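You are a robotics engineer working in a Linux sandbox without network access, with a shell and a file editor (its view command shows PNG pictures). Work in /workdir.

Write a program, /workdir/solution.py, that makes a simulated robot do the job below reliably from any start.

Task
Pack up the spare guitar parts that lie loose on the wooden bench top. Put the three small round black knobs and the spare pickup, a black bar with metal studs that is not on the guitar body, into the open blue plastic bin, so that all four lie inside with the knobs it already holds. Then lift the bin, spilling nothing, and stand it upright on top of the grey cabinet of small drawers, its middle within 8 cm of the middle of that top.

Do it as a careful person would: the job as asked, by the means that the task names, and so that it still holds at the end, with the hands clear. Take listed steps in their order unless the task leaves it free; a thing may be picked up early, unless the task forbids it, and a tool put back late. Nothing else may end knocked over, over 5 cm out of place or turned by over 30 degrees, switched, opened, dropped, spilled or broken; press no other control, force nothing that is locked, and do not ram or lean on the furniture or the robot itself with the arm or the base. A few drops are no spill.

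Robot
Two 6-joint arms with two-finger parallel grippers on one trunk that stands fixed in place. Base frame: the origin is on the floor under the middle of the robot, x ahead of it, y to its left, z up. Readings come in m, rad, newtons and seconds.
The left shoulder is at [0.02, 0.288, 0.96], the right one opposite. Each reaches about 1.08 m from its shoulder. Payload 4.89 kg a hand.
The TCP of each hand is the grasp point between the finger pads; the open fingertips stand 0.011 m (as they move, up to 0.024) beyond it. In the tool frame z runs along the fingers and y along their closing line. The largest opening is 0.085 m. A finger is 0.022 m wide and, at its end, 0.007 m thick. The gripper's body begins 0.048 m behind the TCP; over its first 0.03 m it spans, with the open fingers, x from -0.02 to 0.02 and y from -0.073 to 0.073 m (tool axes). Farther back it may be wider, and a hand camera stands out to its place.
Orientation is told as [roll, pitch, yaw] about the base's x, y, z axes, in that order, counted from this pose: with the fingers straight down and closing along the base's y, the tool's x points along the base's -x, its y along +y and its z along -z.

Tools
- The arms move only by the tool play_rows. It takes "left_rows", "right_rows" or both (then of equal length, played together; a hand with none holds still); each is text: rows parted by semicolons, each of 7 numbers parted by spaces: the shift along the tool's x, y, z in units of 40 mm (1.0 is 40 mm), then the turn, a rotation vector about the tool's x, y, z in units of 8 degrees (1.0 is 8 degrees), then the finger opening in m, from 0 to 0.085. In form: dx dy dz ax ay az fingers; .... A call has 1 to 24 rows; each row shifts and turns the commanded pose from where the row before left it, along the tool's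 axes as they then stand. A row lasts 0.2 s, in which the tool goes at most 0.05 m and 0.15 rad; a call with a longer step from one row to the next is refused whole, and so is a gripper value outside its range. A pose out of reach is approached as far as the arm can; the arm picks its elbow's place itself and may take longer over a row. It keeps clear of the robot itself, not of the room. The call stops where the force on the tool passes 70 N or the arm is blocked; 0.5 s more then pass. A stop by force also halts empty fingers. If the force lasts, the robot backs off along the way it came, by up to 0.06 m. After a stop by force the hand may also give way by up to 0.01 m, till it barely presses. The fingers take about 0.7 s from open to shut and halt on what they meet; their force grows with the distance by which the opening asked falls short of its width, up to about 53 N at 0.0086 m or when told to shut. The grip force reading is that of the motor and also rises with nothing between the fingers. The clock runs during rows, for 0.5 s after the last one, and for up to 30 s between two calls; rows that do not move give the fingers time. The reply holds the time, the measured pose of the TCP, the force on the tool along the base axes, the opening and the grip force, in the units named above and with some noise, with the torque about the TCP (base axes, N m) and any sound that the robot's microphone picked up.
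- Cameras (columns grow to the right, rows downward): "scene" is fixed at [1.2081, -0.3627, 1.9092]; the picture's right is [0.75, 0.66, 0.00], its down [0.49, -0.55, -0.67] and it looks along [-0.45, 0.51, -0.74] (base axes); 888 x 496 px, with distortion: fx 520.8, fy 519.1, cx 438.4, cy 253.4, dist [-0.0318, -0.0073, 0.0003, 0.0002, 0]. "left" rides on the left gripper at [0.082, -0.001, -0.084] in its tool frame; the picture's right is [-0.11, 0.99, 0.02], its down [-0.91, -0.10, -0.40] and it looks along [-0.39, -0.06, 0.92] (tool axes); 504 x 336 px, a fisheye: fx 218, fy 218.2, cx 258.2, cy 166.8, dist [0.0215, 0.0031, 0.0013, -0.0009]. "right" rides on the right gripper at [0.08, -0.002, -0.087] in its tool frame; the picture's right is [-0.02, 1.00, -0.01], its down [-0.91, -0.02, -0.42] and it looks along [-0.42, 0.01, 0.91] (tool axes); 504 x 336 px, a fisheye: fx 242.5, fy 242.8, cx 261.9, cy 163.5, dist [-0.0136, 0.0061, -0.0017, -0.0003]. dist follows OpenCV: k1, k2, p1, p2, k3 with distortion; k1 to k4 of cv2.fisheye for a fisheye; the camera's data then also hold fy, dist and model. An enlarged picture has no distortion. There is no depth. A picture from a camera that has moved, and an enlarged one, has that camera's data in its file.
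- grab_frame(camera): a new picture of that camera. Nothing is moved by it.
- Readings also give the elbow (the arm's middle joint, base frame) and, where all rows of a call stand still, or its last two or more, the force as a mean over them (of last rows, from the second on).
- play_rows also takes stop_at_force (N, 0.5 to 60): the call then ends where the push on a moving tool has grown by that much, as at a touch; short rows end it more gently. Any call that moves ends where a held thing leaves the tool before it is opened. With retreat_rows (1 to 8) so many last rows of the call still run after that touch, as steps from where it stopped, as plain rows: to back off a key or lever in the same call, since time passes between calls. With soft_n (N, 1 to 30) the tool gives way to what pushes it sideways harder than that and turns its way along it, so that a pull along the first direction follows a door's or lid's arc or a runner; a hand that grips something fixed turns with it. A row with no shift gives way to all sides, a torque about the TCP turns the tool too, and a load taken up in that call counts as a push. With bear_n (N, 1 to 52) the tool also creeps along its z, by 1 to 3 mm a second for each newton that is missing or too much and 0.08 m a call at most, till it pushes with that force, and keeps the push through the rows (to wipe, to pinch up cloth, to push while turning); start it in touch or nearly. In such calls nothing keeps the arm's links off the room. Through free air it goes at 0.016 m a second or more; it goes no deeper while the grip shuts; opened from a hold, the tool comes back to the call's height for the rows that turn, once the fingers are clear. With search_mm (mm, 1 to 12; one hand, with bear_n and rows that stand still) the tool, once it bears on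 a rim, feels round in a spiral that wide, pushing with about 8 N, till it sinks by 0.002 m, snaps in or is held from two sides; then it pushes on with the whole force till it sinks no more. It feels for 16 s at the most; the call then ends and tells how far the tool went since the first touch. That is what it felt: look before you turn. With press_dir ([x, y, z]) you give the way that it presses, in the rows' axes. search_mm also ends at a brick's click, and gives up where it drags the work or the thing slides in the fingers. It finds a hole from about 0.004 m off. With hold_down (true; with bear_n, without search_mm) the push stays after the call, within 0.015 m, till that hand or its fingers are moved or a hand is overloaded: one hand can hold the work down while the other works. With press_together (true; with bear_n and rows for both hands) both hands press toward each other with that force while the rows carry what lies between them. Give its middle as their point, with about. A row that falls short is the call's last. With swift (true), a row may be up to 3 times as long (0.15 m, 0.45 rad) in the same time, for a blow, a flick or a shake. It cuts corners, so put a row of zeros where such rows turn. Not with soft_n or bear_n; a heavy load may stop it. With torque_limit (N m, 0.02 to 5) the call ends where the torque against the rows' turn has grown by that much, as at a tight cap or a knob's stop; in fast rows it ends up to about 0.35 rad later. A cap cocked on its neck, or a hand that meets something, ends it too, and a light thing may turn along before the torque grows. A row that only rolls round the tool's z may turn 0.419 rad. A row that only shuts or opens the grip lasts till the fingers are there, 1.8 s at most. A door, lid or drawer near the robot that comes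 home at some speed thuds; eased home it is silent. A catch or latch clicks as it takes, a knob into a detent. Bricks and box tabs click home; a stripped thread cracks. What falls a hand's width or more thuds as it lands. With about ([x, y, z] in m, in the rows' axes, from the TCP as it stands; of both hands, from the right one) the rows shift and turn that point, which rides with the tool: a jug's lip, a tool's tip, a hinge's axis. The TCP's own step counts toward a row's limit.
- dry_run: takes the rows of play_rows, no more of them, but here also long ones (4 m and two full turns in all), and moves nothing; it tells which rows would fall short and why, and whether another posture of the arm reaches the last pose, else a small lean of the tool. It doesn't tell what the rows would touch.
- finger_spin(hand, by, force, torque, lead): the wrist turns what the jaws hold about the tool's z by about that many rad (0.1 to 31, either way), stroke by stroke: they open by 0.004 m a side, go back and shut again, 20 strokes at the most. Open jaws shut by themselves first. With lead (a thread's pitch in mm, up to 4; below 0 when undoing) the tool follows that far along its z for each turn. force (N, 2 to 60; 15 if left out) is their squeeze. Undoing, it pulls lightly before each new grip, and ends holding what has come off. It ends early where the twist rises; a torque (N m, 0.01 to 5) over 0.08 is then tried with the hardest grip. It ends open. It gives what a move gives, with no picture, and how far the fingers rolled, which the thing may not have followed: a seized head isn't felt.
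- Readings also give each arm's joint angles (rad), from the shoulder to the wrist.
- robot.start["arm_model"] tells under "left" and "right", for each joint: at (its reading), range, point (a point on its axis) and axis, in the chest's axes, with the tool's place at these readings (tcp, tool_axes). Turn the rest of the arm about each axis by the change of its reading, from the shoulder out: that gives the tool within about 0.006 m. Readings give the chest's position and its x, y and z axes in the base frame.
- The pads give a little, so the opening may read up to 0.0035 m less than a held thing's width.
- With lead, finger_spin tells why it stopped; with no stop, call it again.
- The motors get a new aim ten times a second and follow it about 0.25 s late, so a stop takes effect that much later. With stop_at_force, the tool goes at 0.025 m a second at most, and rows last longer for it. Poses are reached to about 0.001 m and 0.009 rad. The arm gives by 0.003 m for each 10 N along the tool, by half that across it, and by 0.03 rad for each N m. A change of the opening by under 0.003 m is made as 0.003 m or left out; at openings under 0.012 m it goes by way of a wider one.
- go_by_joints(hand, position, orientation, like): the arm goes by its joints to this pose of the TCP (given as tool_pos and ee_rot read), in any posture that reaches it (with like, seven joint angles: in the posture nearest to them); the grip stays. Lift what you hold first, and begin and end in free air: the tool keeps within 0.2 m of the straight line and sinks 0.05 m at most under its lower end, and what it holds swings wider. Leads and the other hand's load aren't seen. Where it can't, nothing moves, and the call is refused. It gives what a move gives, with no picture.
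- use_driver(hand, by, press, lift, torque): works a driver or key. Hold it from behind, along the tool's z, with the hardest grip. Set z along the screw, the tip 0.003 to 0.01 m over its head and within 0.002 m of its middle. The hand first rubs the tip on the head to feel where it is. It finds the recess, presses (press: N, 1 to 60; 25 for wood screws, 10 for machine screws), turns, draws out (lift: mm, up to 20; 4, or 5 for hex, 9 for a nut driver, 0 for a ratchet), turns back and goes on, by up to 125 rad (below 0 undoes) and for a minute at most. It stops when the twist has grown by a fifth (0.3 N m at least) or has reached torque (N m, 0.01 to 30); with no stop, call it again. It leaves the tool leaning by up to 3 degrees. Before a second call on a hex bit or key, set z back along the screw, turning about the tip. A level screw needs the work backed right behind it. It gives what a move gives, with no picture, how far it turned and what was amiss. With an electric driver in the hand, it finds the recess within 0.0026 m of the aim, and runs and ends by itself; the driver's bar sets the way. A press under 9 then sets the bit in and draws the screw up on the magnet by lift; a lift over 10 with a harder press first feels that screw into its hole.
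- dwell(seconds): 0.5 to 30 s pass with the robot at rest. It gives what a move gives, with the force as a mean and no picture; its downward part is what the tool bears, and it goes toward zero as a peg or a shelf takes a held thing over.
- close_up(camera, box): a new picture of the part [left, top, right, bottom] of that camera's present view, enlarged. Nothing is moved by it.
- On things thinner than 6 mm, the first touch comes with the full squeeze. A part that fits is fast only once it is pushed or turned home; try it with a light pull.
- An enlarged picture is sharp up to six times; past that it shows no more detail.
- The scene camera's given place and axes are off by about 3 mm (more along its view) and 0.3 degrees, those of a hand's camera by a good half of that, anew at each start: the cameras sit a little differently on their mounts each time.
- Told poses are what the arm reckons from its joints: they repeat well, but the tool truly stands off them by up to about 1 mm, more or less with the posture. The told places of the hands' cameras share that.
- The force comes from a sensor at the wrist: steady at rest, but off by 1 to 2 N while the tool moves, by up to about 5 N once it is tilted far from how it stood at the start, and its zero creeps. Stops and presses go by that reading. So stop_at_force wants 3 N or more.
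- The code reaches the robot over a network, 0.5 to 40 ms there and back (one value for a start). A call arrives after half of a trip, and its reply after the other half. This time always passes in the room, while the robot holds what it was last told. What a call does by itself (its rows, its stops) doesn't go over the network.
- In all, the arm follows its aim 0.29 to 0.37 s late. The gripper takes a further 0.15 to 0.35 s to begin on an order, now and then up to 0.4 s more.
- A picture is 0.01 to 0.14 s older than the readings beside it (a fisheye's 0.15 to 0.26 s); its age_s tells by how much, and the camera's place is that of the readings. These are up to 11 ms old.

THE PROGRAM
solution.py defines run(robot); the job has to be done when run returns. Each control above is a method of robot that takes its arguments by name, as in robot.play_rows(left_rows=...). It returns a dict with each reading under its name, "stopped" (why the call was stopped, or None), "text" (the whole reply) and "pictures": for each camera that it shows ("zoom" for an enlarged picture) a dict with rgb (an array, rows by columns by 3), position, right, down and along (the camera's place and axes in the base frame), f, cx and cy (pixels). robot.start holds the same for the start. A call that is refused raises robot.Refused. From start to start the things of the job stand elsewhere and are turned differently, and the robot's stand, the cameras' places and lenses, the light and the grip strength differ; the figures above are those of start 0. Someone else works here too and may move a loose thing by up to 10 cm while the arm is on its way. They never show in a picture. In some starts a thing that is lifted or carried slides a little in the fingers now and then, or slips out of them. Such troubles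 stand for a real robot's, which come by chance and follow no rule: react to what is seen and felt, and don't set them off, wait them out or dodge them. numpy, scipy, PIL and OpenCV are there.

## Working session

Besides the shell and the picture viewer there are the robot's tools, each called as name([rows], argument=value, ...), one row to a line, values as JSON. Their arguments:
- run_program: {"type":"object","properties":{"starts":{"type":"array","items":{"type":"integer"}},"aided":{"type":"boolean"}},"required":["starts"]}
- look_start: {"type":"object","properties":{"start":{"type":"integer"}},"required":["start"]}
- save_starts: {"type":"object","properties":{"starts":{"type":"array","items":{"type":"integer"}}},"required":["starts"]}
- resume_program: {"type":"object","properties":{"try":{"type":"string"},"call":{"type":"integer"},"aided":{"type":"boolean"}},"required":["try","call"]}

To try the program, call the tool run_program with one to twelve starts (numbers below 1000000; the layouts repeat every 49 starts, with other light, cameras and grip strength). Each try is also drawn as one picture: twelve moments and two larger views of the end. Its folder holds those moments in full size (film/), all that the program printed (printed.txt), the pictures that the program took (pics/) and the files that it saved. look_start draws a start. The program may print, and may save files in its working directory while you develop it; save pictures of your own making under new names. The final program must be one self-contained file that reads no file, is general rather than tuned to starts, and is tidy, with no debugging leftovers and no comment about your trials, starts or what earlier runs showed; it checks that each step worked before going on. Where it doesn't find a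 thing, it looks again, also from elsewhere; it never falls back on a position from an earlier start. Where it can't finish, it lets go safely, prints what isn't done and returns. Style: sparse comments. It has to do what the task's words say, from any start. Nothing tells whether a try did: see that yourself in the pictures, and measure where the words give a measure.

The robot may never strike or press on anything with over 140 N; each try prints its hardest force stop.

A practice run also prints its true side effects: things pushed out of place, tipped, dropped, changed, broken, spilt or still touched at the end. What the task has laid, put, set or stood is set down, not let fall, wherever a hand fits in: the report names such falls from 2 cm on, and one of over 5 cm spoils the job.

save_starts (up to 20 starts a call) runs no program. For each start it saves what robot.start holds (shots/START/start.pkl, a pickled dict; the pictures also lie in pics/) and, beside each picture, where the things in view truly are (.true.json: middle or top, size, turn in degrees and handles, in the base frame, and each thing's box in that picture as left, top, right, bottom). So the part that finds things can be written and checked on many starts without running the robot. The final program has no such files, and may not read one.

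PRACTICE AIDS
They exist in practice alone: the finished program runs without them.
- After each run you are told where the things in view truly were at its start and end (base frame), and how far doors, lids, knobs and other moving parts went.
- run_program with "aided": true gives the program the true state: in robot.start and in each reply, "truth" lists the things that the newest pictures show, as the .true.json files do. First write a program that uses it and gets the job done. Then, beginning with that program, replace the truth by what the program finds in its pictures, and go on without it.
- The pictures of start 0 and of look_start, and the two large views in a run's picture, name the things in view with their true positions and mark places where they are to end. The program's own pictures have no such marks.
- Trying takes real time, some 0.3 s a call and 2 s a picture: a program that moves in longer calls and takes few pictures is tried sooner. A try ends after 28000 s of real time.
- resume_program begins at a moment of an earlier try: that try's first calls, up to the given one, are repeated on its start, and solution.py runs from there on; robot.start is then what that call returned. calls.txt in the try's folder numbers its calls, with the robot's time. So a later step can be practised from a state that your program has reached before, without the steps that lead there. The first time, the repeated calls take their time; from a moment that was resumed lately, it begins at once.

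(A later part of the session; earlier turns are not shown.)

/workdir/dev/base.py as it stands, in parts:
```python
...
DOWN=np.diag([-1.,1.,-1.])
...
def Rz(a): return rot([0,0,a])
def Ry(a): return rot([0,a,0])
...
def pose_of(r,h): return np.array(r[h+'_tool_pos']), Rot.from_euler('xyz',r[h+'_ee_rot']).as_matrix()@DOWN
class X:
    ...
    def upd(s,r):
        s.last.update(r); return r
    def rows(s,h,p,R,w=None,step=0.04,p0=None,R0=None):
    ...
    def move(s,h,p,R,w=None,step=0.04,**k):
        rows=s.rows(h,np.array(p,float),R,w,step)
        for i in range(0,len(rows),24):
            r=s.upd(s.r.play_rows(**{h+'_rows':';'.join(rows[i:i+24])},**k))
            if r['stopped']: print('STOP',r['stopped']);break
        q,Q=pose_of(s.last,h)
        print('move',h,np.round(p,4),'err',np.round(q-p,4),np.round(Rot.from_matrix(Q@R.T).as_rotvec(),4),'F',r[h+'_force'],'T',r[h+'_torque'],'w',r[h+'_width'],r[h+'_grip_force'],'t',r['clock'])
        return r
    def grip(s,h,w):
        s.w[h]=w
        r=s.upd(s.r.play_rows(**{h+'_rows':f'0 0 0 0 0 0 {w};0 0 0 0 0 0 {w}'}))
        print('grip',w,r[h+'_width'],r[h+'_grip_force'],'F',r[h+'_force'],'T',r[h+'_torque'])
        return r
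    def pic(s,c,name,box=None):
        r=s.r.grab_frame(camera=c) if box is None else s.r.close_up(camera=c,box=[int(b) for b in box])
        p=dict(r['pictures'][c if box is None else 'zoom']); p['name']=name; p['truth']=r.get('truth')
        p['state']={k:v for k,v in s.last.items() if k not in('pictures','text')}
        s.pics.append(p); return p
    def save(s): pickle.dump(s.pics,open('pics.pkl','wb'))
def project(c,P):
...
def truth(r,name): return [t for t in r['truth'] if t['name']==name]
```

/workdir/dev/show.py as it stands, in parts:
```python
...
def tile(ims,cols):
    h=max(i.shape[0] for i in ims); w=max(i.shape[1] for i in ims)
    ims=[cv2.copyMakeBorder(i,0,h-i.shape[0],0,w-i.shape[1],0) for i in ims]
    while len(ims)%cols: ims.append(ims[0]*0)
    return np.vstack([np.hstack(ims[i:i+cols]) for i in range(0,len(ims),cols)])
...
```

View /workdir/view/t.png

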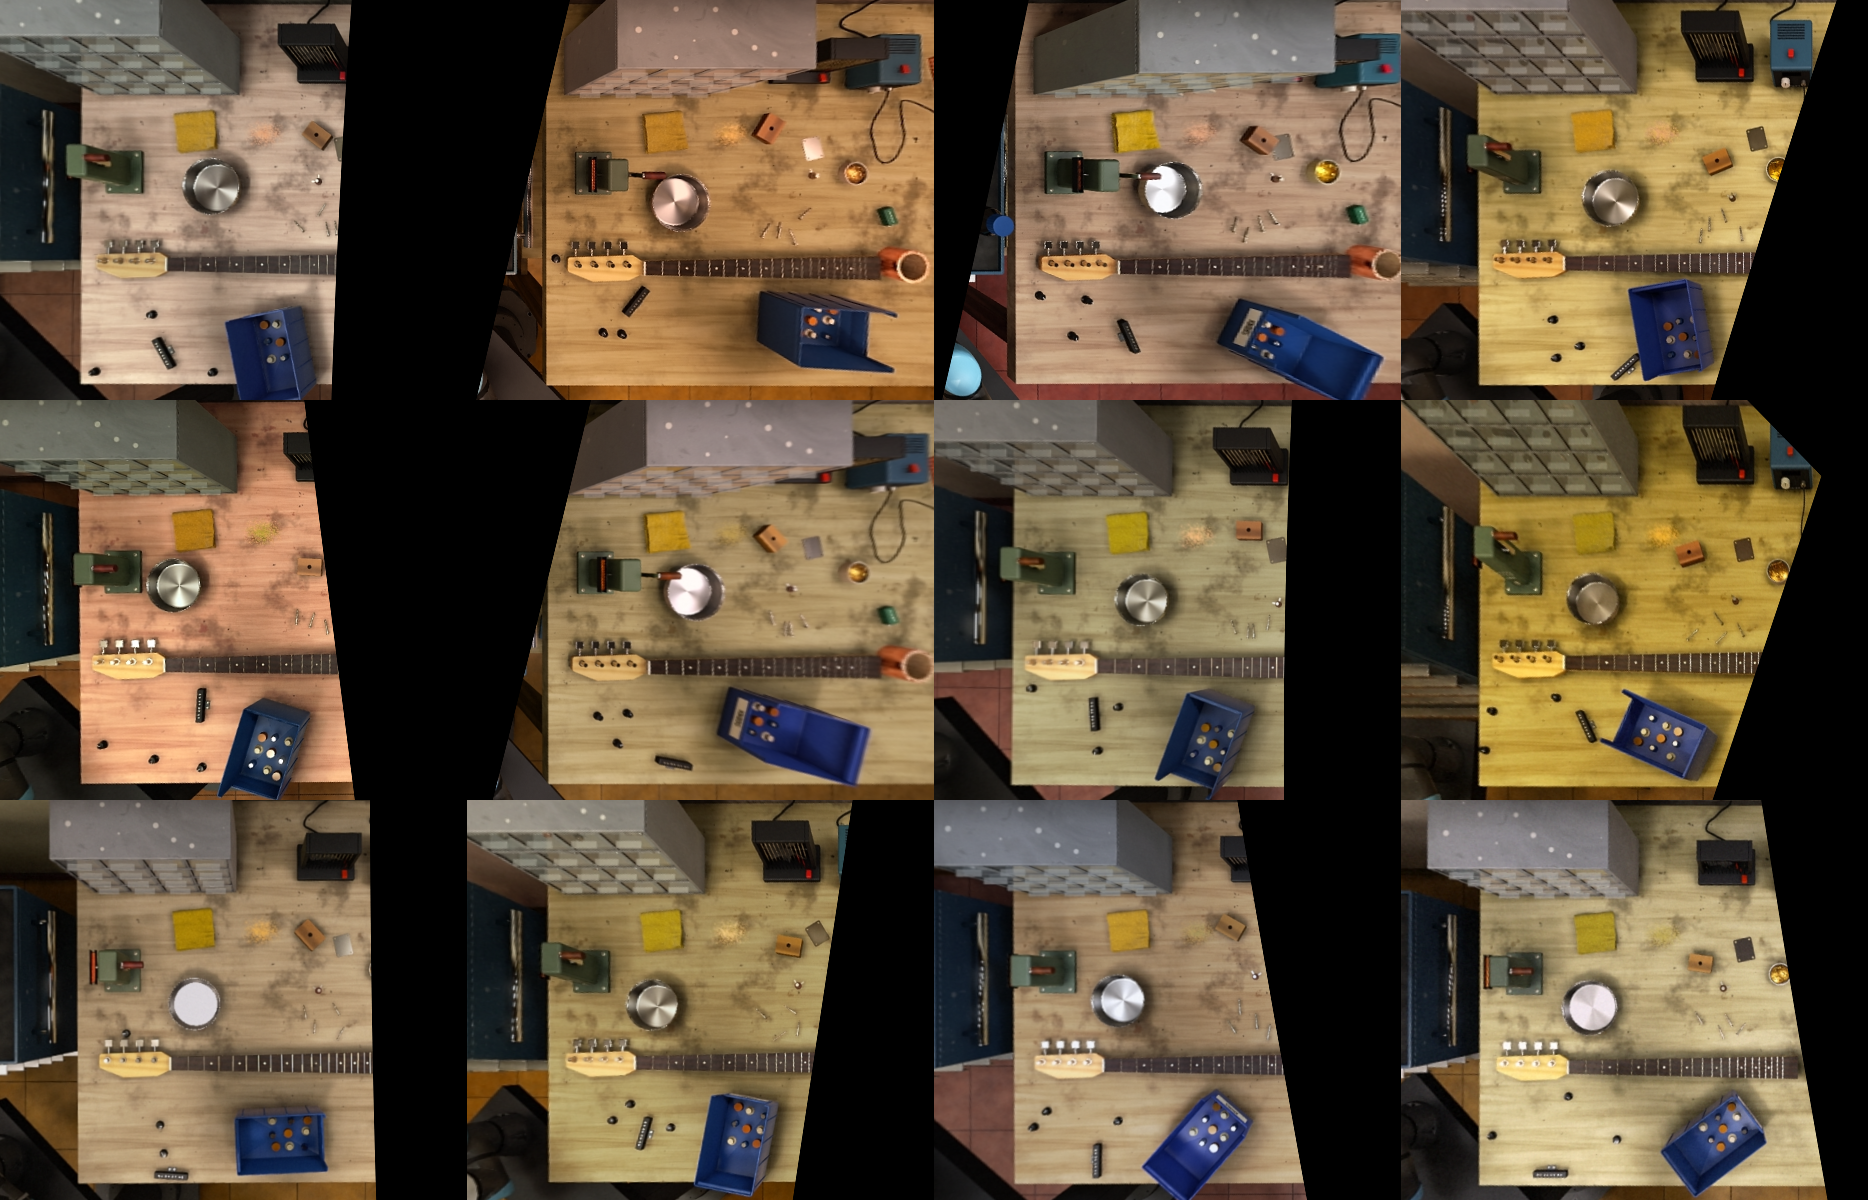

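```bash
cd /workdir; cat > dev/g3.py <<'E'
import sys; sys.path.insert(0,'dev')
from base import *
import json
def tool(az,tilt,spin=0): return Rz(np.radians(az))@Ry(-np.radians(tilt))@Rz(np.radians(spin))@DOWN
def ik(p,R,side=1):
    m=np.array([1,side,1]); p=p*m; z=R[:,2]*m; x=R[:,0]*m
    w=p-0.242*z-[0.06,0.42,0.96]; d=np.hypot(*w[:2]); ph=np.arctan2(w[1],w[0])+np.arcsin(min(1,0.127/d))
    er=np.array([np.cos(ph),np.sin(ph),0]); el=np.array([-er[1],er[0],0])
    q5=np.arccos(-z@el); al=np.arctan2(-z@er,-z[2]); a=np.cos(al)*er-np.sin(al)*np.array([0,0,1])
    w4=w-0.1*a; r,h=w4@er,w4[2]; D=np.hypot(r,h)
    q3=np.arccos(np.clip((D*D-0.425**2-0.392**2)/(2*0.425*0.392),-1,1)); q1=np.arctan2(r,h)-np.arctan2(0.392*np.sin(q3),0.425+0.392*np.cos(q3))
    return np.array([-ph,q1,0,q3,q1+q3-al,q5,np.arctan2(x@np.cross(z,a),-x@a)]),D
if __name__=='__main__':
  for p in pickle.load(open('runs/004_start0/pics.pkl','rb'))[:9:2]:
    for h,s in(('left',1),('right',-1)): print(np.round(ik(*pose_of(p['state'],h),s)[0]-p['state'][h+'_joint angles'],3))
  for s in [0,5,12,17,25,36,16,33]:
    th=json.load(open(f'shots/{s}/pics/000_scene.true.json'))['things']
    cab=[t for t in th if 'cabinet' in t['name']][0]; k=cab['size'][0]/0.41
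    print('start',s)
    C=np.array(cab['top'])+Rz(np.radians(cab['yaw']))@[-0.03,-0.005,0]+[0,0,0.132*k+0.012]
    for name,fw,rt in [('backR',0,0.123*k),('sideR',0.05,0.076*k),('sideL',0.05,-0.076*k)]:
        for tilt in (45,60,70):
            row=[]
            for da in range(-75,31,15):
                az=cab['yaw']+90+da
                g=C-Rz(np.radians(az))@[fw,-rt,0]
                row.append('%.3f'%ik(g,tool(az,tilt))[1])
            print(' ',name,tilt,*row)
E
python3 dev/g3.py
```

```text
[ 0.033  0.011  0.    -0.005  0.008  0.028  0.017]
[ 0.019  0.004  0.    -0.004  0.002 -0.001  0.017]
[ 0.013  0.002  0.    -0.006 -0.021  0.006  0.022]
[ 0.018  0.006  0.    -0.004  0.002 -0.001  0.02 ]
[ 0.013  0.005  0.    -0.005 -0.003  0.006  0.011]
[ 0.019  0.006  0.    -0.003  0.002 -0.001  0.017]
[ 0.022  0.005  0.    -0.003  0.004 -0.     0.022]
[ 0.01   0.004  0.    -0.005 -0.005 -0.003  0.01 ]
[ 0.022  0.007  0.    -0.006  0.001  0.001  0.022]
[ 0.015  0.001  0.    -0.003 -0.01   0.009  0.013]
start 0
  backR 45 0.928 0.882 0.841 0.808 0.786 0.777 0.783 0.805
  backR 60 0.889 0.839 0.796 0.761 0.739 0.734 0.744 0.770
  backR 70 0.873 0.823 0.777 0.740 0.718 0.715 0.729 0.756
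  sideR 45 0.871 0.823 0.786 0.763 0.755 0.763 0.789 0.829
  sideR 60 0.830 0.779 0.739 0.714 0.708 0.721 0.751 0.796
  sideR 70 0.811 0.761 0.718 0.692 0.686 0.703 0.737 0.781
  sideL 45 0.775 0.756 0.756 0.772 0.803 0.845 0.895 0.950
  sideL 60 0.729 0.708 0.706 0.725 0.760 0.808 0.862 0.921
  sideL 70 0.708 0.687 0.684 0.703 0.741 0.793 0.851 0.908
start 5
  backR 45 0.862 0.815 0.774 0.742 0.720 0.711 0.717 0.739
  backR 60 0.824 0.775 0.731 0.696 0.675 0.670 0.681 0.707
  backR 70 0.809 0.760 0.714 0.677 0.656 0.653 0.668 0.694
  sideR 45 0.806 0.757 0.719 0.695 0.687 0.696 0.721 0.762
  sideR 60 0.765 0.714 0.673 0.648 0.641 0.655 0.686 0.731
  sideR 70 0.748 0.697 0.654 0.627 0.621 0.638 0.673 0.717
  sideL 45 0.710 0.689 0.687 0.702 0.732 0.774 0.824 0.879
  sideL 60 0.665 0.642 0.639 0.656 0.691 0.738 0.793 0.851
  sideL 70 0.646 0.623 0.619 0.636 0.674 0.726 0.783 0.840
start 12
  backR 45 1.030 0.982 0.938 0.902 0.875 0.860 0.860 0.876
  backR 60 0.987 0.936 0.889 0.850 0.823 0.811 0.815 0.835
  backR 70 0.966 0.915 0.867 0.826 0.798 0.787 0.794 0.815
  sideR 45 0.974 0.924 0.883 0.855 0.841 0.844 0.862 0.897
  sideR 60 0.930 0.875 0.832 0.802 0.789 0.794 0.818 0.857
  sideR 70 0.906 0.853 0.808 0.776 0.763 0.771 0.797 0.837
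  sideL 45 0.869 0.845 0.840 0.852 0.879 0.918 0.965 1.018
  sideL 60 0.819 0.793 0.787 0.799 0.830 0.873 0.925 0.982
  sideL 70 0.792 0.768 0.760 0.773 0.806 0.853 0.908 0.965
start 17
  backR 45 1.031 0.982 0.938 0.901 0.873 0.857 0.856 0.871
  backR 60 0.987 0.935 0.888 0.849 0.820 0.807 0.809 0.828
  backR 70 0.965 0.914 0.865 0.823 0.794 0.782 0.787 0.807
  sideR 45 0.976 0.924 0.883 0.854 0.839 0.840 0.857 0.890
  sideR 60 0.931 0.875 0.831 0.800 0.785 0.789 0.811 0.848
  sideR 70 0.906 0.852 0.806 0.773 0.758 0.764 0.789 0.828
  sideL 45 0.868 0.843 0.837 0.848 0.874 0.911 0.958 1.010
  sideL 60 0.818 0.790 0.782 0.794 0.823 0.866 0.917 0.974
  sideL 70 0.790 0.764 0.755 0.767 0.798 0.844 0.899 0.956
start 25
  backR 45 1.028 0.980 0.936 0.900 0.873 0.858 0.858 0.874
  backR 60 0.983 0.932 0.885 0.847 0.819 0.807 0.811 0.830
  backR 70 0.960 0.910 0.861 0.820 0.792 0.781 0.787 0.809
  sideR 45 0.973 0.923 0.882 0.854 0.841 0.843 0.861 0.895
  sideR 60 0.927 0.872 0.829 0.799 0.786 0.792 0.814 0.853
  sideR 70 0.901 0.848 0.803 0.771 0.758 0.766 0.792 0.831
  sideL 45 0.868 0.844 0.840 0.852 0.879 0.917 0.964 1.017
  sideL 60 0.816 0.790 0.784 0.797 0.827 0.871 0.922 0.979
  sideL 70 0.787 0.763 0.756 0.769 0.802 0.849 0.904 0.961
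start 36
  backR 45 1.041 0.992 0.948 0.910 0.883 0.867 0.866 0.881
  backR 60 0.997 0.945 0.898 0.859 0.831 0.817 0.820 0.839
  backR 70 0.976 0.925 0.876 0.834 0.805 0.793 0.798 0.819
  sideR 45 0.985 0.934 0.893 0.864 0.849 0.850 0.868 0.901
  sideR 60 0.940 0.885 0.841 0.810 0.796 0.800 0.823 0.860
  sideR 70 0.916 0.862 0.817 0.784 0.769 0.776 0.801 0.840
  sideL 45 0.877 0.853 0.847 0.859 0.886 0.924 0.971 1.023
  sideL 60 0.827 0.800 0.793 0.806 0.835 0.879 0.930 0.987
  sideL 70 0.799 0.774 0.767 0.779 0.811 0.858 0.913 0.970
start 16
  backR 45 0.948 0.902 0.860 0.827 0.805 0.795 0.801 0.822
  backR 60 0.911 0.862 0.817 0.782 0.760 0.754 0.765 0.790
  backR 70 0.897 0.847 0.800 0.763 0.741 0.738 0.751 0.777
  sideR 45 0.890 0.842 0.805 0.781 0.772 0.781 0.806 0.846
  sideR 60 0.851 0.800 0.760 0.734 0.728 0.741 0.770 0.815
  sideR 70 0.835 0.784 0.741 0.714 0.708 0.724 0.758 0.801
  sideL 45 0.793 0.774 0.773 0.790 0.821 0.863 0.912 0.968
  sideL 60 0.749 0.728 0.726 0.744 0.779 0.827 0.882 0.940
  sideL 70 0.730 0.709 0.706 0.724 0.762 0.814 0.872 0.929
start 33
  backR 45 1.028 0.980 0.937 0.901 0.875 0.862 0.863 0.880
  backR 60 0.984 0.933 0.887 0.849 0.823 0.812 0.817 0.838
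  backR 70 0.963 0.912 0.864 0.824 0.797 0.788 0.796 0.818
  sideR 45 0.972 0.922 0.883 0.856 0.843 0.847 0.867 0.902
  sideR 60 0.926 0.873 0.831 0.802 0.790 0.798 0.822 0.862
  sideR 70 0.902 0.850 0.806 0.775 0.764 0.773 0.801 0.842
  sideL 45 0.868 0.846 0.843 0.857 0.885 0.924 0.972 1.026
  sideL 60 0.817 0.793 0.789 0.804 0.835 0.880 0.932 0.990
  sideL 70 0.790 0.767 0.762 0.777 0.811 0.860 0.915 0.972
```

```bash
cd /workdir; cat > dev/e3.py <<'E'
def tool(az,tilt,spin=0): return Rz(np.radians(az))@Ry(-np.radians(tilt))@Rz(np.radians(spin))@DOWN
def run(robot):
    x=X(robot); rng=np.random.default_rng(0)
    x.move('right',[0.3,-0.6,1.35],DOWN)
    for mode in ('cmd','meas'):
        p0,R0=pose_of(x.last,'left')
        E=[]
        for i in range(10):
            p=np.array([0.45,0.2,1.15])+rng.uniform(-.08,.08,3); R=tool(rng.uniform(-30,30),rng.uniform(0,25))
            if mode=='meas': p0,R0=pose_of(x.last,'left')
            x.upd(robot.play_rows(left_rows=';'.join(x.rows('left',p,R,p0=p0,R0=R0))))
            q,Q=pose_of(x.last,'left'); p0,R0=p,R
            E.append(np.r_[q-p,Rot.from_matrix(Q@R.T).as_rotvec()])
        print(mode); print((np.array(E)*1000).round(1))
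    for i in range(3):
        x.grip('left',0.085); q,Q=pose_of(x.last,'left'); print((np.r_[q-p,Rot.from_matrix(Q@R.T).as_rotvec()]*1000).round(1))
    for i,t in enumerate(truth(robot.start,'control knob')+truth(robot.start,'spare pickup')):
        c=np.array(t['centre'])
        x.move('left',c+[0.06,0,0.14],DOWN); p=x.pic('left',f'k{i}'); u=project(p,c)
        x.pic('left',f'kz{i}',[u[0]-75,max(0,u[1]-75),u[0]+75,u[1]+75])
    t=truth(robot.start,'control knob')[0]; c=np.array(t['centre']); z0=t['foot_top_z'][0]; print(t)
    t=truth(robot.start,'spare pickup')[0]; c=np.array(t['centre']); R=tool((t['yaw']+90)%180-90,0); print(t)
    x.move('left',c+[0,0,0.14],R,0.06)
    x.move('left',c+[0,0,0.03],R,0.06)
    r=x.move('left',c+[0,0,0.0],R,step=0.002,stop_at_force=3); print(r['left_tool_pos'][2]-z0, r['text'][:200])
    x.grip('left',0.06); print(x.last['left_tool_pos'][2]-z0)
    x.move('left',[c[0],c[1],z0+0.027],R); x.grip('left',0.0); print(x.last['left_tool_pos'][2]-z0)
    x.move('left',c+[0,0,0.1],R); x.pic('left','kz4',[150,100,370,320])
    r=x.move('left',c+[0,0,0.03],R)
    r=x.move('left',c+[0,0,0.0],R,step=0.005,stop_at_force=3); print(r['left_tool_pos'][2]-z0)
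    x.grip('left',0.05); x.move('left',c+[0,0,0.1],R)
    x.save()
E
cat dev/base.py dev/e3.py > solution.py
```

```text
(no output)
```

run_program(starts=[19,14], aided=true)

```text
start 19: the program ran to its end; ended at 65 s after 48 calls; force stops 0; side effects: none; picture: runs/005_start19/film.png
truly, at the start (base frame, m): control knob middle [0.572, 0.434, 0.839], turned 148.0 degrees; knob bin middle [0.691, -0.053, 0.892], turned 49.0 degrees; control knob middle [0.468, 0.187, 0.839], turned -59.0 degrees; control knob middle [0.422, 0.123, 0.839], turned 75.0 degrees; spare pickup middle [0.402, 0.069, 0.84], turned 133.0 degrees; parts cabinet top top [0.968, 0.701, 1.124], turned -43.0 degrees
truly, at the end (base frame, m): control knob middle [0.572, 0.434, 0.839], turned 148.0 degrees; knob bin middle [0.691, -0.053, 0.892], turned 49.0 degrees; control knob middle [0.468, 0.187, 0.839], turned -59.0 degrees; control knob middle [0.422, 0.123, 0.839], turned 75.0 degrees; spare pickup middle [0.407, 0.073, 0.84], turned 133.0 degrees; parts cabinet top top [0.968, 0.701, 1.124], turned -43.0 degrees; dome knob middle [0.676, -0.042, 0.844], turned 18.0 degrees; barrel knob middle [0.661, -0.073, 0.841], turned -29.0 degrees; skirted knob middle [0.702, -0.014, 0.842], turned 65.0 degrees; skirted knob middle [0.688, -0.098, 0.842], turned -170.0 degrees; barrel knob middle [0.71, -0.068, 0.841], turned -123.0 degrees; dome knob middle [0.739, -0.048, 0.844], turned -76.0 degrees; E tuning key middle [0.614, 0.36, 0.843], turned to -0.0 degrees (shut 0.0, open 360.0); A tuning key middle [0.583, 0.389, 0.843], turned to -0.0 degrees (shut 0.0, open 360.0); dome knob middle [0.717, -0.127, 0.844], turned 49.0 degrees; D tuning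 key middle [0.552, 0.417, 0.843], turned to -0.0 degrees (shut 0.0, open 360.0)
truly, parts that move: E tuning key turns from 0 (shut) to 360 (open) degrees: -0 at the start, -0 to -0 on the way, -0 at the end; A tuning key turns from 0 (shut) to 360 (open) degrees: -0 at the start, -0 to -0 on the way, -0 at the end; D tuning key turns from 0 (shut) to 360 (open) degrees: -0 at the start, -0 to -0 on the way, -0 at the end; G tuning key turns from 0 (shut) to 360 (open) degrees: -0 at the start, -0 to -0 on the way, -0 at the end; winder crank turns from 0 (shut) to 360 (open) degrees: 0 at the start, 0 to 0 on the way, 0 at the end; winder bobbin turns from 0 (shut) to 360 (open) degrees: 0 at the start, 0 to 0 on the way, 0 at the end
001  0.0001] [ 0.003 -0.002 -0.002] F [0.1, 0.3, -0.1] T [0.01, 0.04, 0.04] w 0.0852 0.1 t 47.0
move left [0.462 0.069 0.98 ] err [-0.0001  0.0003  0.0008] [-0.002  0.005 -0.002] F [0.0, -0.2, -0.4] T [0.05, 0.0, 0.02] w 0.0852 0.1 t 48.1
{'name': 'control knob', 'centre': [0.572, 0.434, 0.839], 'size': [0.023, 0.023, 0.016], 'yaw': 148.0, 'tilt': 0, 'foot_top_z': [0.831, 0.847]}
{'name': 'spare pickup', 'centre': [0.402, 0.069, 0.84], 'size': [0.092, 0.029, 0.018], 'yaw': 133.0, 'tilt': 0, 'foot_top_z': [0.831, 0.849]}
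move left [0.402 0.069 0.98 ] err [ 0.0003 -0.0009  0.    ] [-0.0036 -0.0034  0.0073] F [-0.3, -0.6, -0.1] T [0.1, -0.04, 0.03] w 0.0604 0.1 t 50.3
move left [0.402 0.069 0.87 ] err [-0.0006 -0.0001 -0.0003] [-0.0014  0.0015  0.0003] F [0.3, 0.3, -0.8] T [-0.03, 0.06, 0.06] w 0.0604 0.0 t 51.6
STOP stopped in row 13 (left hand): the force on the tool changed by as much as was asked; the commanded pose now lies on the row's line, as far along as the tool got
move left [0.402 0.069 0.84 ] err [-0.0001 -0.0002  0.0096] [-0.0015 -0.0014  0.0003] F [0.0, -0.3, 0.1] T [0.06, 0.0, 0.01] w 0.0604 0.2 t 54.6
0.01860000000000006 clock: 54.6
left_tool_pos: [0.4019, 0.0688, 0.8496]
left_ee_rot: [0.0, -0.002, -0.82]
left_force: [0.0, -0.3, 0.1]
left_torque: [0.06, 0.0, 0.01]
left_width: 0.0604
left_grip_force: 0.2
left_joint ang
grip 0.06 0.0604 0.0 F [0.1, -0.5, 0.0] T [0.08, 0.0, 0.01]
0.01860000000000006
move left [0.402 0.069 0.858] err [-0.0002 -0.0001 -0.0002] [-0.0015 -0.0014 -0.0017] F [-0.1, -0.5, 0.0] T [0.11, -0.01, 0.02] w 0.0604 0.1 t 56.6
grip 0.0 0.0176 35.1 F [0.3, -0.6, 3.1] T [0.16, -0.07, 0.03]
0.028299999999999992
move left [0.402 0.069 0.94 ] err [ 0.0002 -0.0003 -0.0012] [0.0065 0.0033 0.0003] F [0.7, 0.2, -1.2] T [-0.01, 0.1, 0.03] w 0.0176 35.3 t 59.5
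move left [0.402 0.069 0.87 ] err [-0.0001 -0.0001 -0.0002] [-0.0055  0.0044 -0.0017] F [0.1, -0.4, -0.4] T [0.08, 0.02, 0.02] w 0.0176 35.2 t 60.6
STOP stopped in row 4 (left hand): the force on the tool changed by as much as was asked; the commanded pose now lies on the row's line, as far along as the tool got
move left [0.402 0.069 0.84 ] err [ 0.     -0.0001  0.0194] [-0.0001 -0.0028 -0.0017] F [-0.3, -0.7, 1.0] T [0.09, -0.08, 0.04] w 0.0176 34.4 t 62.0
0.028400000000000092
grip 0.05 0.0504 0.0 F [0.2, -0.4, 0.2] T [0.07, 0.02, 0.03]
move left [0.402 0.069 0.94 ] err [-0.0001 -0.0001  0.0001] [-0.0001 -0.0028  0.0003] F [0.2, -0.3, 0.1] T [0.09, 0.05, 0.02] w 0.0504 0.0 t 65.0

start 14: the program ran to its end; ended at 65 s after 48 calls; force stops 0; side effects: none; picture: runs/005_start14/film.png
truly, at the start (base frame, m): control knob middle [0.21, 0.191, 0.903], turned 60.0 degrees; knob bin middle [0.696, -0.185, 0.96], turned -144.0 degrees; control knob middle [0.461, 0.15, 0.903], turned 147.0 degrees; control knob middle [0.47, -0.008, 0.903], turned 123.0 degrees; spare pickup middle [0.395, 0.13, 0.904], turned -84.0 degrees; parts cabinet top top [0.997, 0.666, 1.209], turned -43.0 degrees
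truly, at the end (base frame, m): control knob middle [0.21, 0.191, 0.903], turned 60.0 degrees; knob bin middle [0.696, -0.185, 0.96], turned -144.0 degrees; control knob middle [0.461, 0.15, 0.903], turned 147.0 degrees; control knob middle [0.47, -0.008, 0.903], turned 123.0 degrees; spare pickup middle [0.389, 0.128, 0.904], turned -84.0 degrees; parts cabinet top top [0.997, 0.666, 1.209], turned -43.0 degrees; A tuning key middle [0.574, 0.343, 0.907], turned to -0.0 degrees (shut 0.0, open 360.0); E tuning key middle [0.608, 0.311, 0.907], turned to -0.0 degrees (shut 0.0, open 360.0); D tuning key middle [0.54, 0.375, 0.907], turned to -0.0 degrees (shut 0.0, open 360.0); G tuning key middle [0.506, 0.407, 0.907], turned to -0.0 degrees (shut 0.0, open 360.0); barrel knob middle [0.617, -0.138, 0.906], turned -50.0 degrees; skirted knob middle [0.646, -0.123, 0.906], turned -97.0 degrees; dome knob middle [0.688, -0.102, 0.909], turned -144.0 degrees; dome knob middle [0.645, -0.179, 0.909], turned 91.0 degrees; barrel knob middle [0.68, -0.165, 0.906], turned 44.0 degrees; skirted knob middle [0.711, -0.139, 0.906], turned -3.0 degrees
truly, parts that move: E tuning key turns from 0 (shut) to 360 (open) degrees: -0 at the start, -0 to -0 on the way, -0 at the end; A tuning key turns from 0 (shut) to 360 (open) degrees: -0 at the start, -0 to -0 on the way, -0 at the end; D tuning key turns from 0 (shut) to 360 (open) degrees: -0 at the start, -0 to -0 on the way, -0 at the end; G tuning key turns from 0 (shut) to 360 (open) degrees: -0 at the start, -0 to -0 on the way, -0 at the end; winder crank turns from 0 (shut) to 360 (open) degrees: 0 at the start, 0 to 0 on the way, 0 at the end; winder bobbin turns from 0 (shut) to 360 (open) degrees: 0 at the start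, 0 to 0 on the way, 0 at the end
0005] [ 0.002  0.004 -0.   ] F [-0.4, 0.3, -0.4] T [-0.04, -0.04, -0.02] w 0.0851 0.0 t 45.0
move left [0.455 0.13  1.044] err [-0.0004 -0.0008 -0.0009] [-0.002 -0.007 -0.   ] F [0.2, -0.8, 0.4] T [0.12, 0.03, -0.02] w 0.0851 0.0 t 46.7
{'name': 'control knob', 'centre': [0.21, 0.191, 0.903], 'size': [0.025, 0.025, 0.017], 'yaw': 60.0, 'tilt': 0, 'foot_top_z': [0.895, 0.911]}
{'name': 'spare pickup', 'centre': [0.395, 0.13, 0.904], 'size': [0.098, 0.031, 0.019], 'yaw': -84.0, 'tilt': 0, 'foot_top_z': [0.895, 0.913]}
move left [0.395 0.13  1.044] err [0.0004 0.     0.001 ] [-0.0035 -0.0044  0.0051] F [0.9, -0.2, -0.4] T [0.05, 0.15, -0.02] w 0.0605 0.0 t 50.0
move left [0.395 0.13  0.934] err [-0.001   0.0001 -0.0005] [ 0.0023  0.0073 -0.0029] F [0.1, 0.4, 1.0] T [-0.05, 0.01, -0.01] w 0.0605 0.1 t 51.2
STOP stopped in row 13 (left hand): the force on the tool changed by as much as was asked; the commanded pose now lies on the row's line, as far along as the tool got
move left [0.395 0.13  0.904] err [0.     0.0003 0.0092] [ 0.005   0.0005 -0.0039] F [0.1, 0.4, 1.5] T [-0.05, 0.01, 0.0] w 0.0605 0.1 t 54.4
0.018199999999999994 clock: 54.4
left_tool_pos: [0.395, 0.1303, 0.9132]
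left_ee_rot: [0.0, 0.005, -1.47]
left_force: [0.1, 0.4, 1.5]
left_torque: [-0.05, 0.01, 0.0]
left_width: 0.0605
left_grip_force: 0.1
left_joint angle
grip 0.06 0.0605 0.0 F [-0.1, 0.3, 1.1] T [-0.04, -0.01, -0.01]
0.018299999999999983
move left [0.395 0.13  0.922] err [-0.0005  0.0004  0.0003] [-0.005  -0.0005  0.0051] F [-0.3, 0.5, -0.2] T [-0.08, -0.03, -0.03] w 0.0605 0.1 t 56.3
grip 0.0 0.0189 89.7 F [-0.3, 1.1, 3.1] T [-0.18, -0.02, -0.03]
0.028299999999999992
move left [0.395 0.13  1.004] err [-0.0006 -0.0005 -0.0012] [ 0.0018  0.0022 -0.0039] F [-0.3, 0.0, -0.9] T [0.0, -0.02, -0.02] w 0.0189 90.2 t 59.4
move left [0.395 0.13  0.934] err [0.0008 0.0005 0.    ] [-0.0034 -0.0054  0.0051] F [-0.5, -0.3, -0.7] T [0.04, -0.06, -0.01] w 0.0189 89.4 t 60.5
STOP stopped in row 5 (left hand): the force on the tool changed by as much as was asked; the commanded pose now lies on the row's line, as far along as the tool got
move left [0.395 0.13  0.904] err [ 0.0002 -0.0004  0.0194] [-0.0035 -0.0044  0.0051] F [0.1, 0.3, 1.3] T [-0.07, 0.0, 0.0] w 0.0189 89.4 t 61.9
0.02839999999999998
grip 0.05 0.0509 0.0 F [-0.1, 0.2, 0.4] T [-0.02, 0.0, 0.0]
move left [0.395 0.13  1.004] err [ 0.0001  0.0001 -0.0003] [-0.0004  0.004   0.0051] F [-0.7, 0.0, -0.5] T [0.0, -0.1, -0.02] w 0.0509 0.1 t 64.9
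```

```bash
cd /workdir; head -27 runs/005_start19/printed.txt | cut -c1-100; python3 - <<'E'
import sys; sys.path.insert(0,'dev')
from base import *; from show import tile
ims=[p['rgb'][:,:,::-1] for s in (19,14) for p in pickle.load(open(f'runs/005_start{s}/pics.pkl','rb')) if p['name'] in('kz0','kz1','kz3','kz4')]
cv2.imwrite('view/t.png',tile(ims,4))
E
```

```text
move right [ 0.3  -0.6   1.35] err [-0.0004  0.0002  0.0002] [ 0.004 -0.001  0.002] F [-0.1, 0.9, 0.
cmd
[[-0.2 -0.5 -0.2 -0.3  3.4  1.6]
 [-0.2  0.5 -0.  -1.1  3.  -2.1]
 [ 0.8  0.7  0.3  0.2  0.3 -1.6]
 [ 0.5  0.2  0.4  1.2 -3.9  1.1]
 [ 0.7 -0.6 -0.2 -0.2  1.5  4.9]
 [ 0.3 -0.1  0.2 -2.4 -2.7 -1.1]
 [ 0.2 -0.6 -0.  -1.9 -0.2  1.6]
 [ 0.4  0.4  0.1 -3.2 -0.3 -1. ]
 [ 0.6  0.1  0.4  0.5  2.8  0.7]
 [ 0.4 -0.1  0.2  2.2  0.4  5.3]]
meas
[[ 0.2  0.3  0.1 -0.6 -1.2 -1.7]
 [-0.1  0.1 -0.  -2.   0.3  0. ]
 [-0.3 -0.4 -0.   1.9  1.5 -5.9]
 [ 0.5  0.6  0.3 -3.5 -3.5  8.1]
 [-0.1  0.2  0.4 -4.1  3.7 -4.5]
 [-0.3 -0.8 -0.9  7.7 -4.3 -0.1]
 [ 0.1  0.4  0.   2.7  8.1 -1.4]
 [-0.3 -0.3  0.2 -1.7 -8.9  0.9]
 [-0.2  0.  -0.4  0.2  4.5  2. ]
 [-0.6 -0.3  0.7  0.9 -2.  -0.3]]
grip 0.085 0.0852 0.0 F [-0.4, 1.5, 0.6] T [-0.19, -0.01, -0.04]
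[-0.7 -0.   0.5 -1.3 -1.8 -1. ]
grip 0.085 0.0852 0.0 F [-0.4, 1.6, 0.3] T [-0.21, 0.0, -0.05]
[-0.7 -0.   0.5 -1.3 -1.8 -1. ]
```

View /workdir/view/t.png

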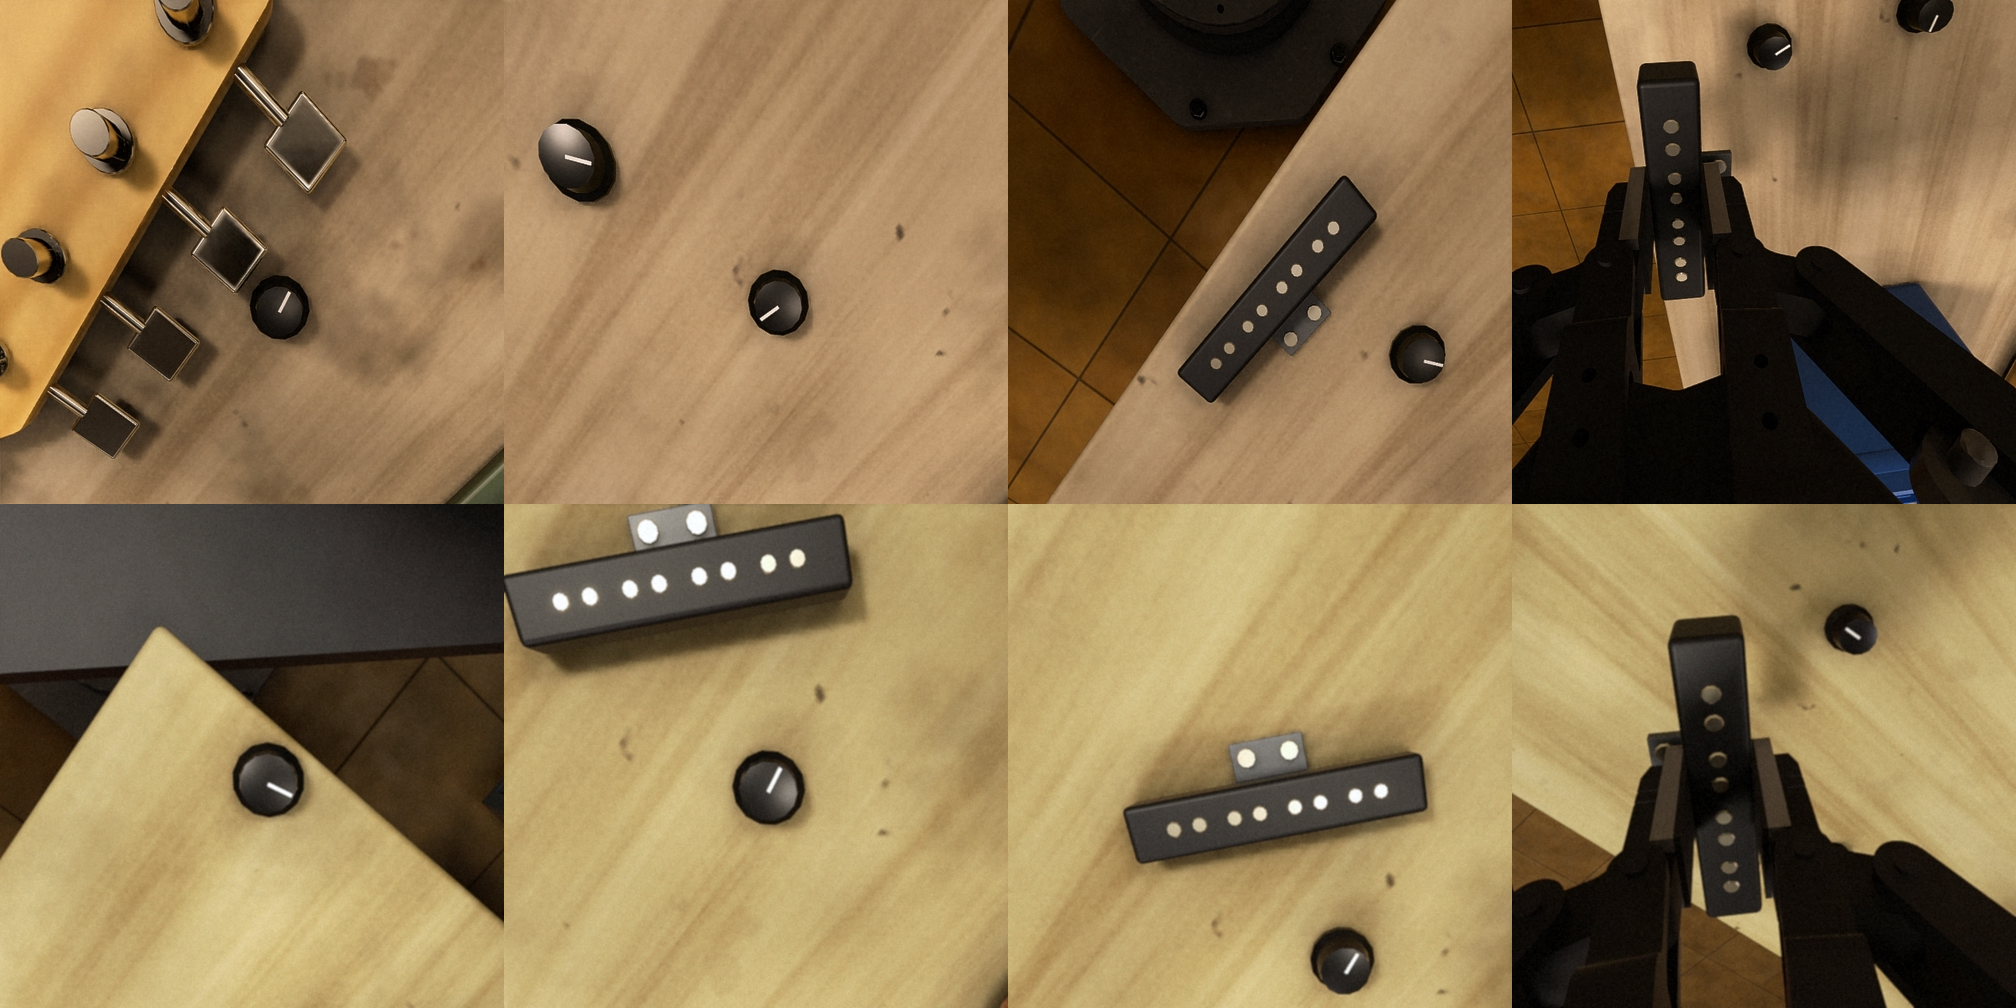

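```bash
cd /workdir; cat > dev/g4.py <<'E'
import sys; sys.path.insert(0,'dev')
from base import *; from show import tile
P={p['name']:p for p in pickle.load(open('runs/003_start0/pics.pkl','rb'))}
ims=[]
k=0.922
for n,z in [('binz0',0.9525),('binz1',0.9525),('binz1',0.898),('binz2',0.898)]:
    p=P[n]; r=0.0004
    a,b=np.meshgrid(np.arange(-0.14,0.14,r),np.arange(0.1,-0.1,-r))
    G=np.stack([a*k,b*k,0*a],-1)@Rz(np.radians(56)).T+[0.687,-0.197,z]
    uv=project(p,G).astype(np.float32)
    im=cv2.remap(p['rgb'][:,:,::-1],uv[...,0],uv[...,1],cv2.INTER_CUBIC); im=(255*(im/255.)**0.7).astype(np.uint8)
    o=im.copy()
    for x in range(0,700,50): cv2.line(o,(x,0),(x,999),(0,255,0),1); cv2.line(o,(0,x),(999,x),(0,255,0),1)
    ims.append(cv2.addWeighted(im,0.75,o,0.25,0))
cv2.imwrite('view/t.png',tile(ims,2))
E
python3 dev/g4.py
```

```text
(no output)
```

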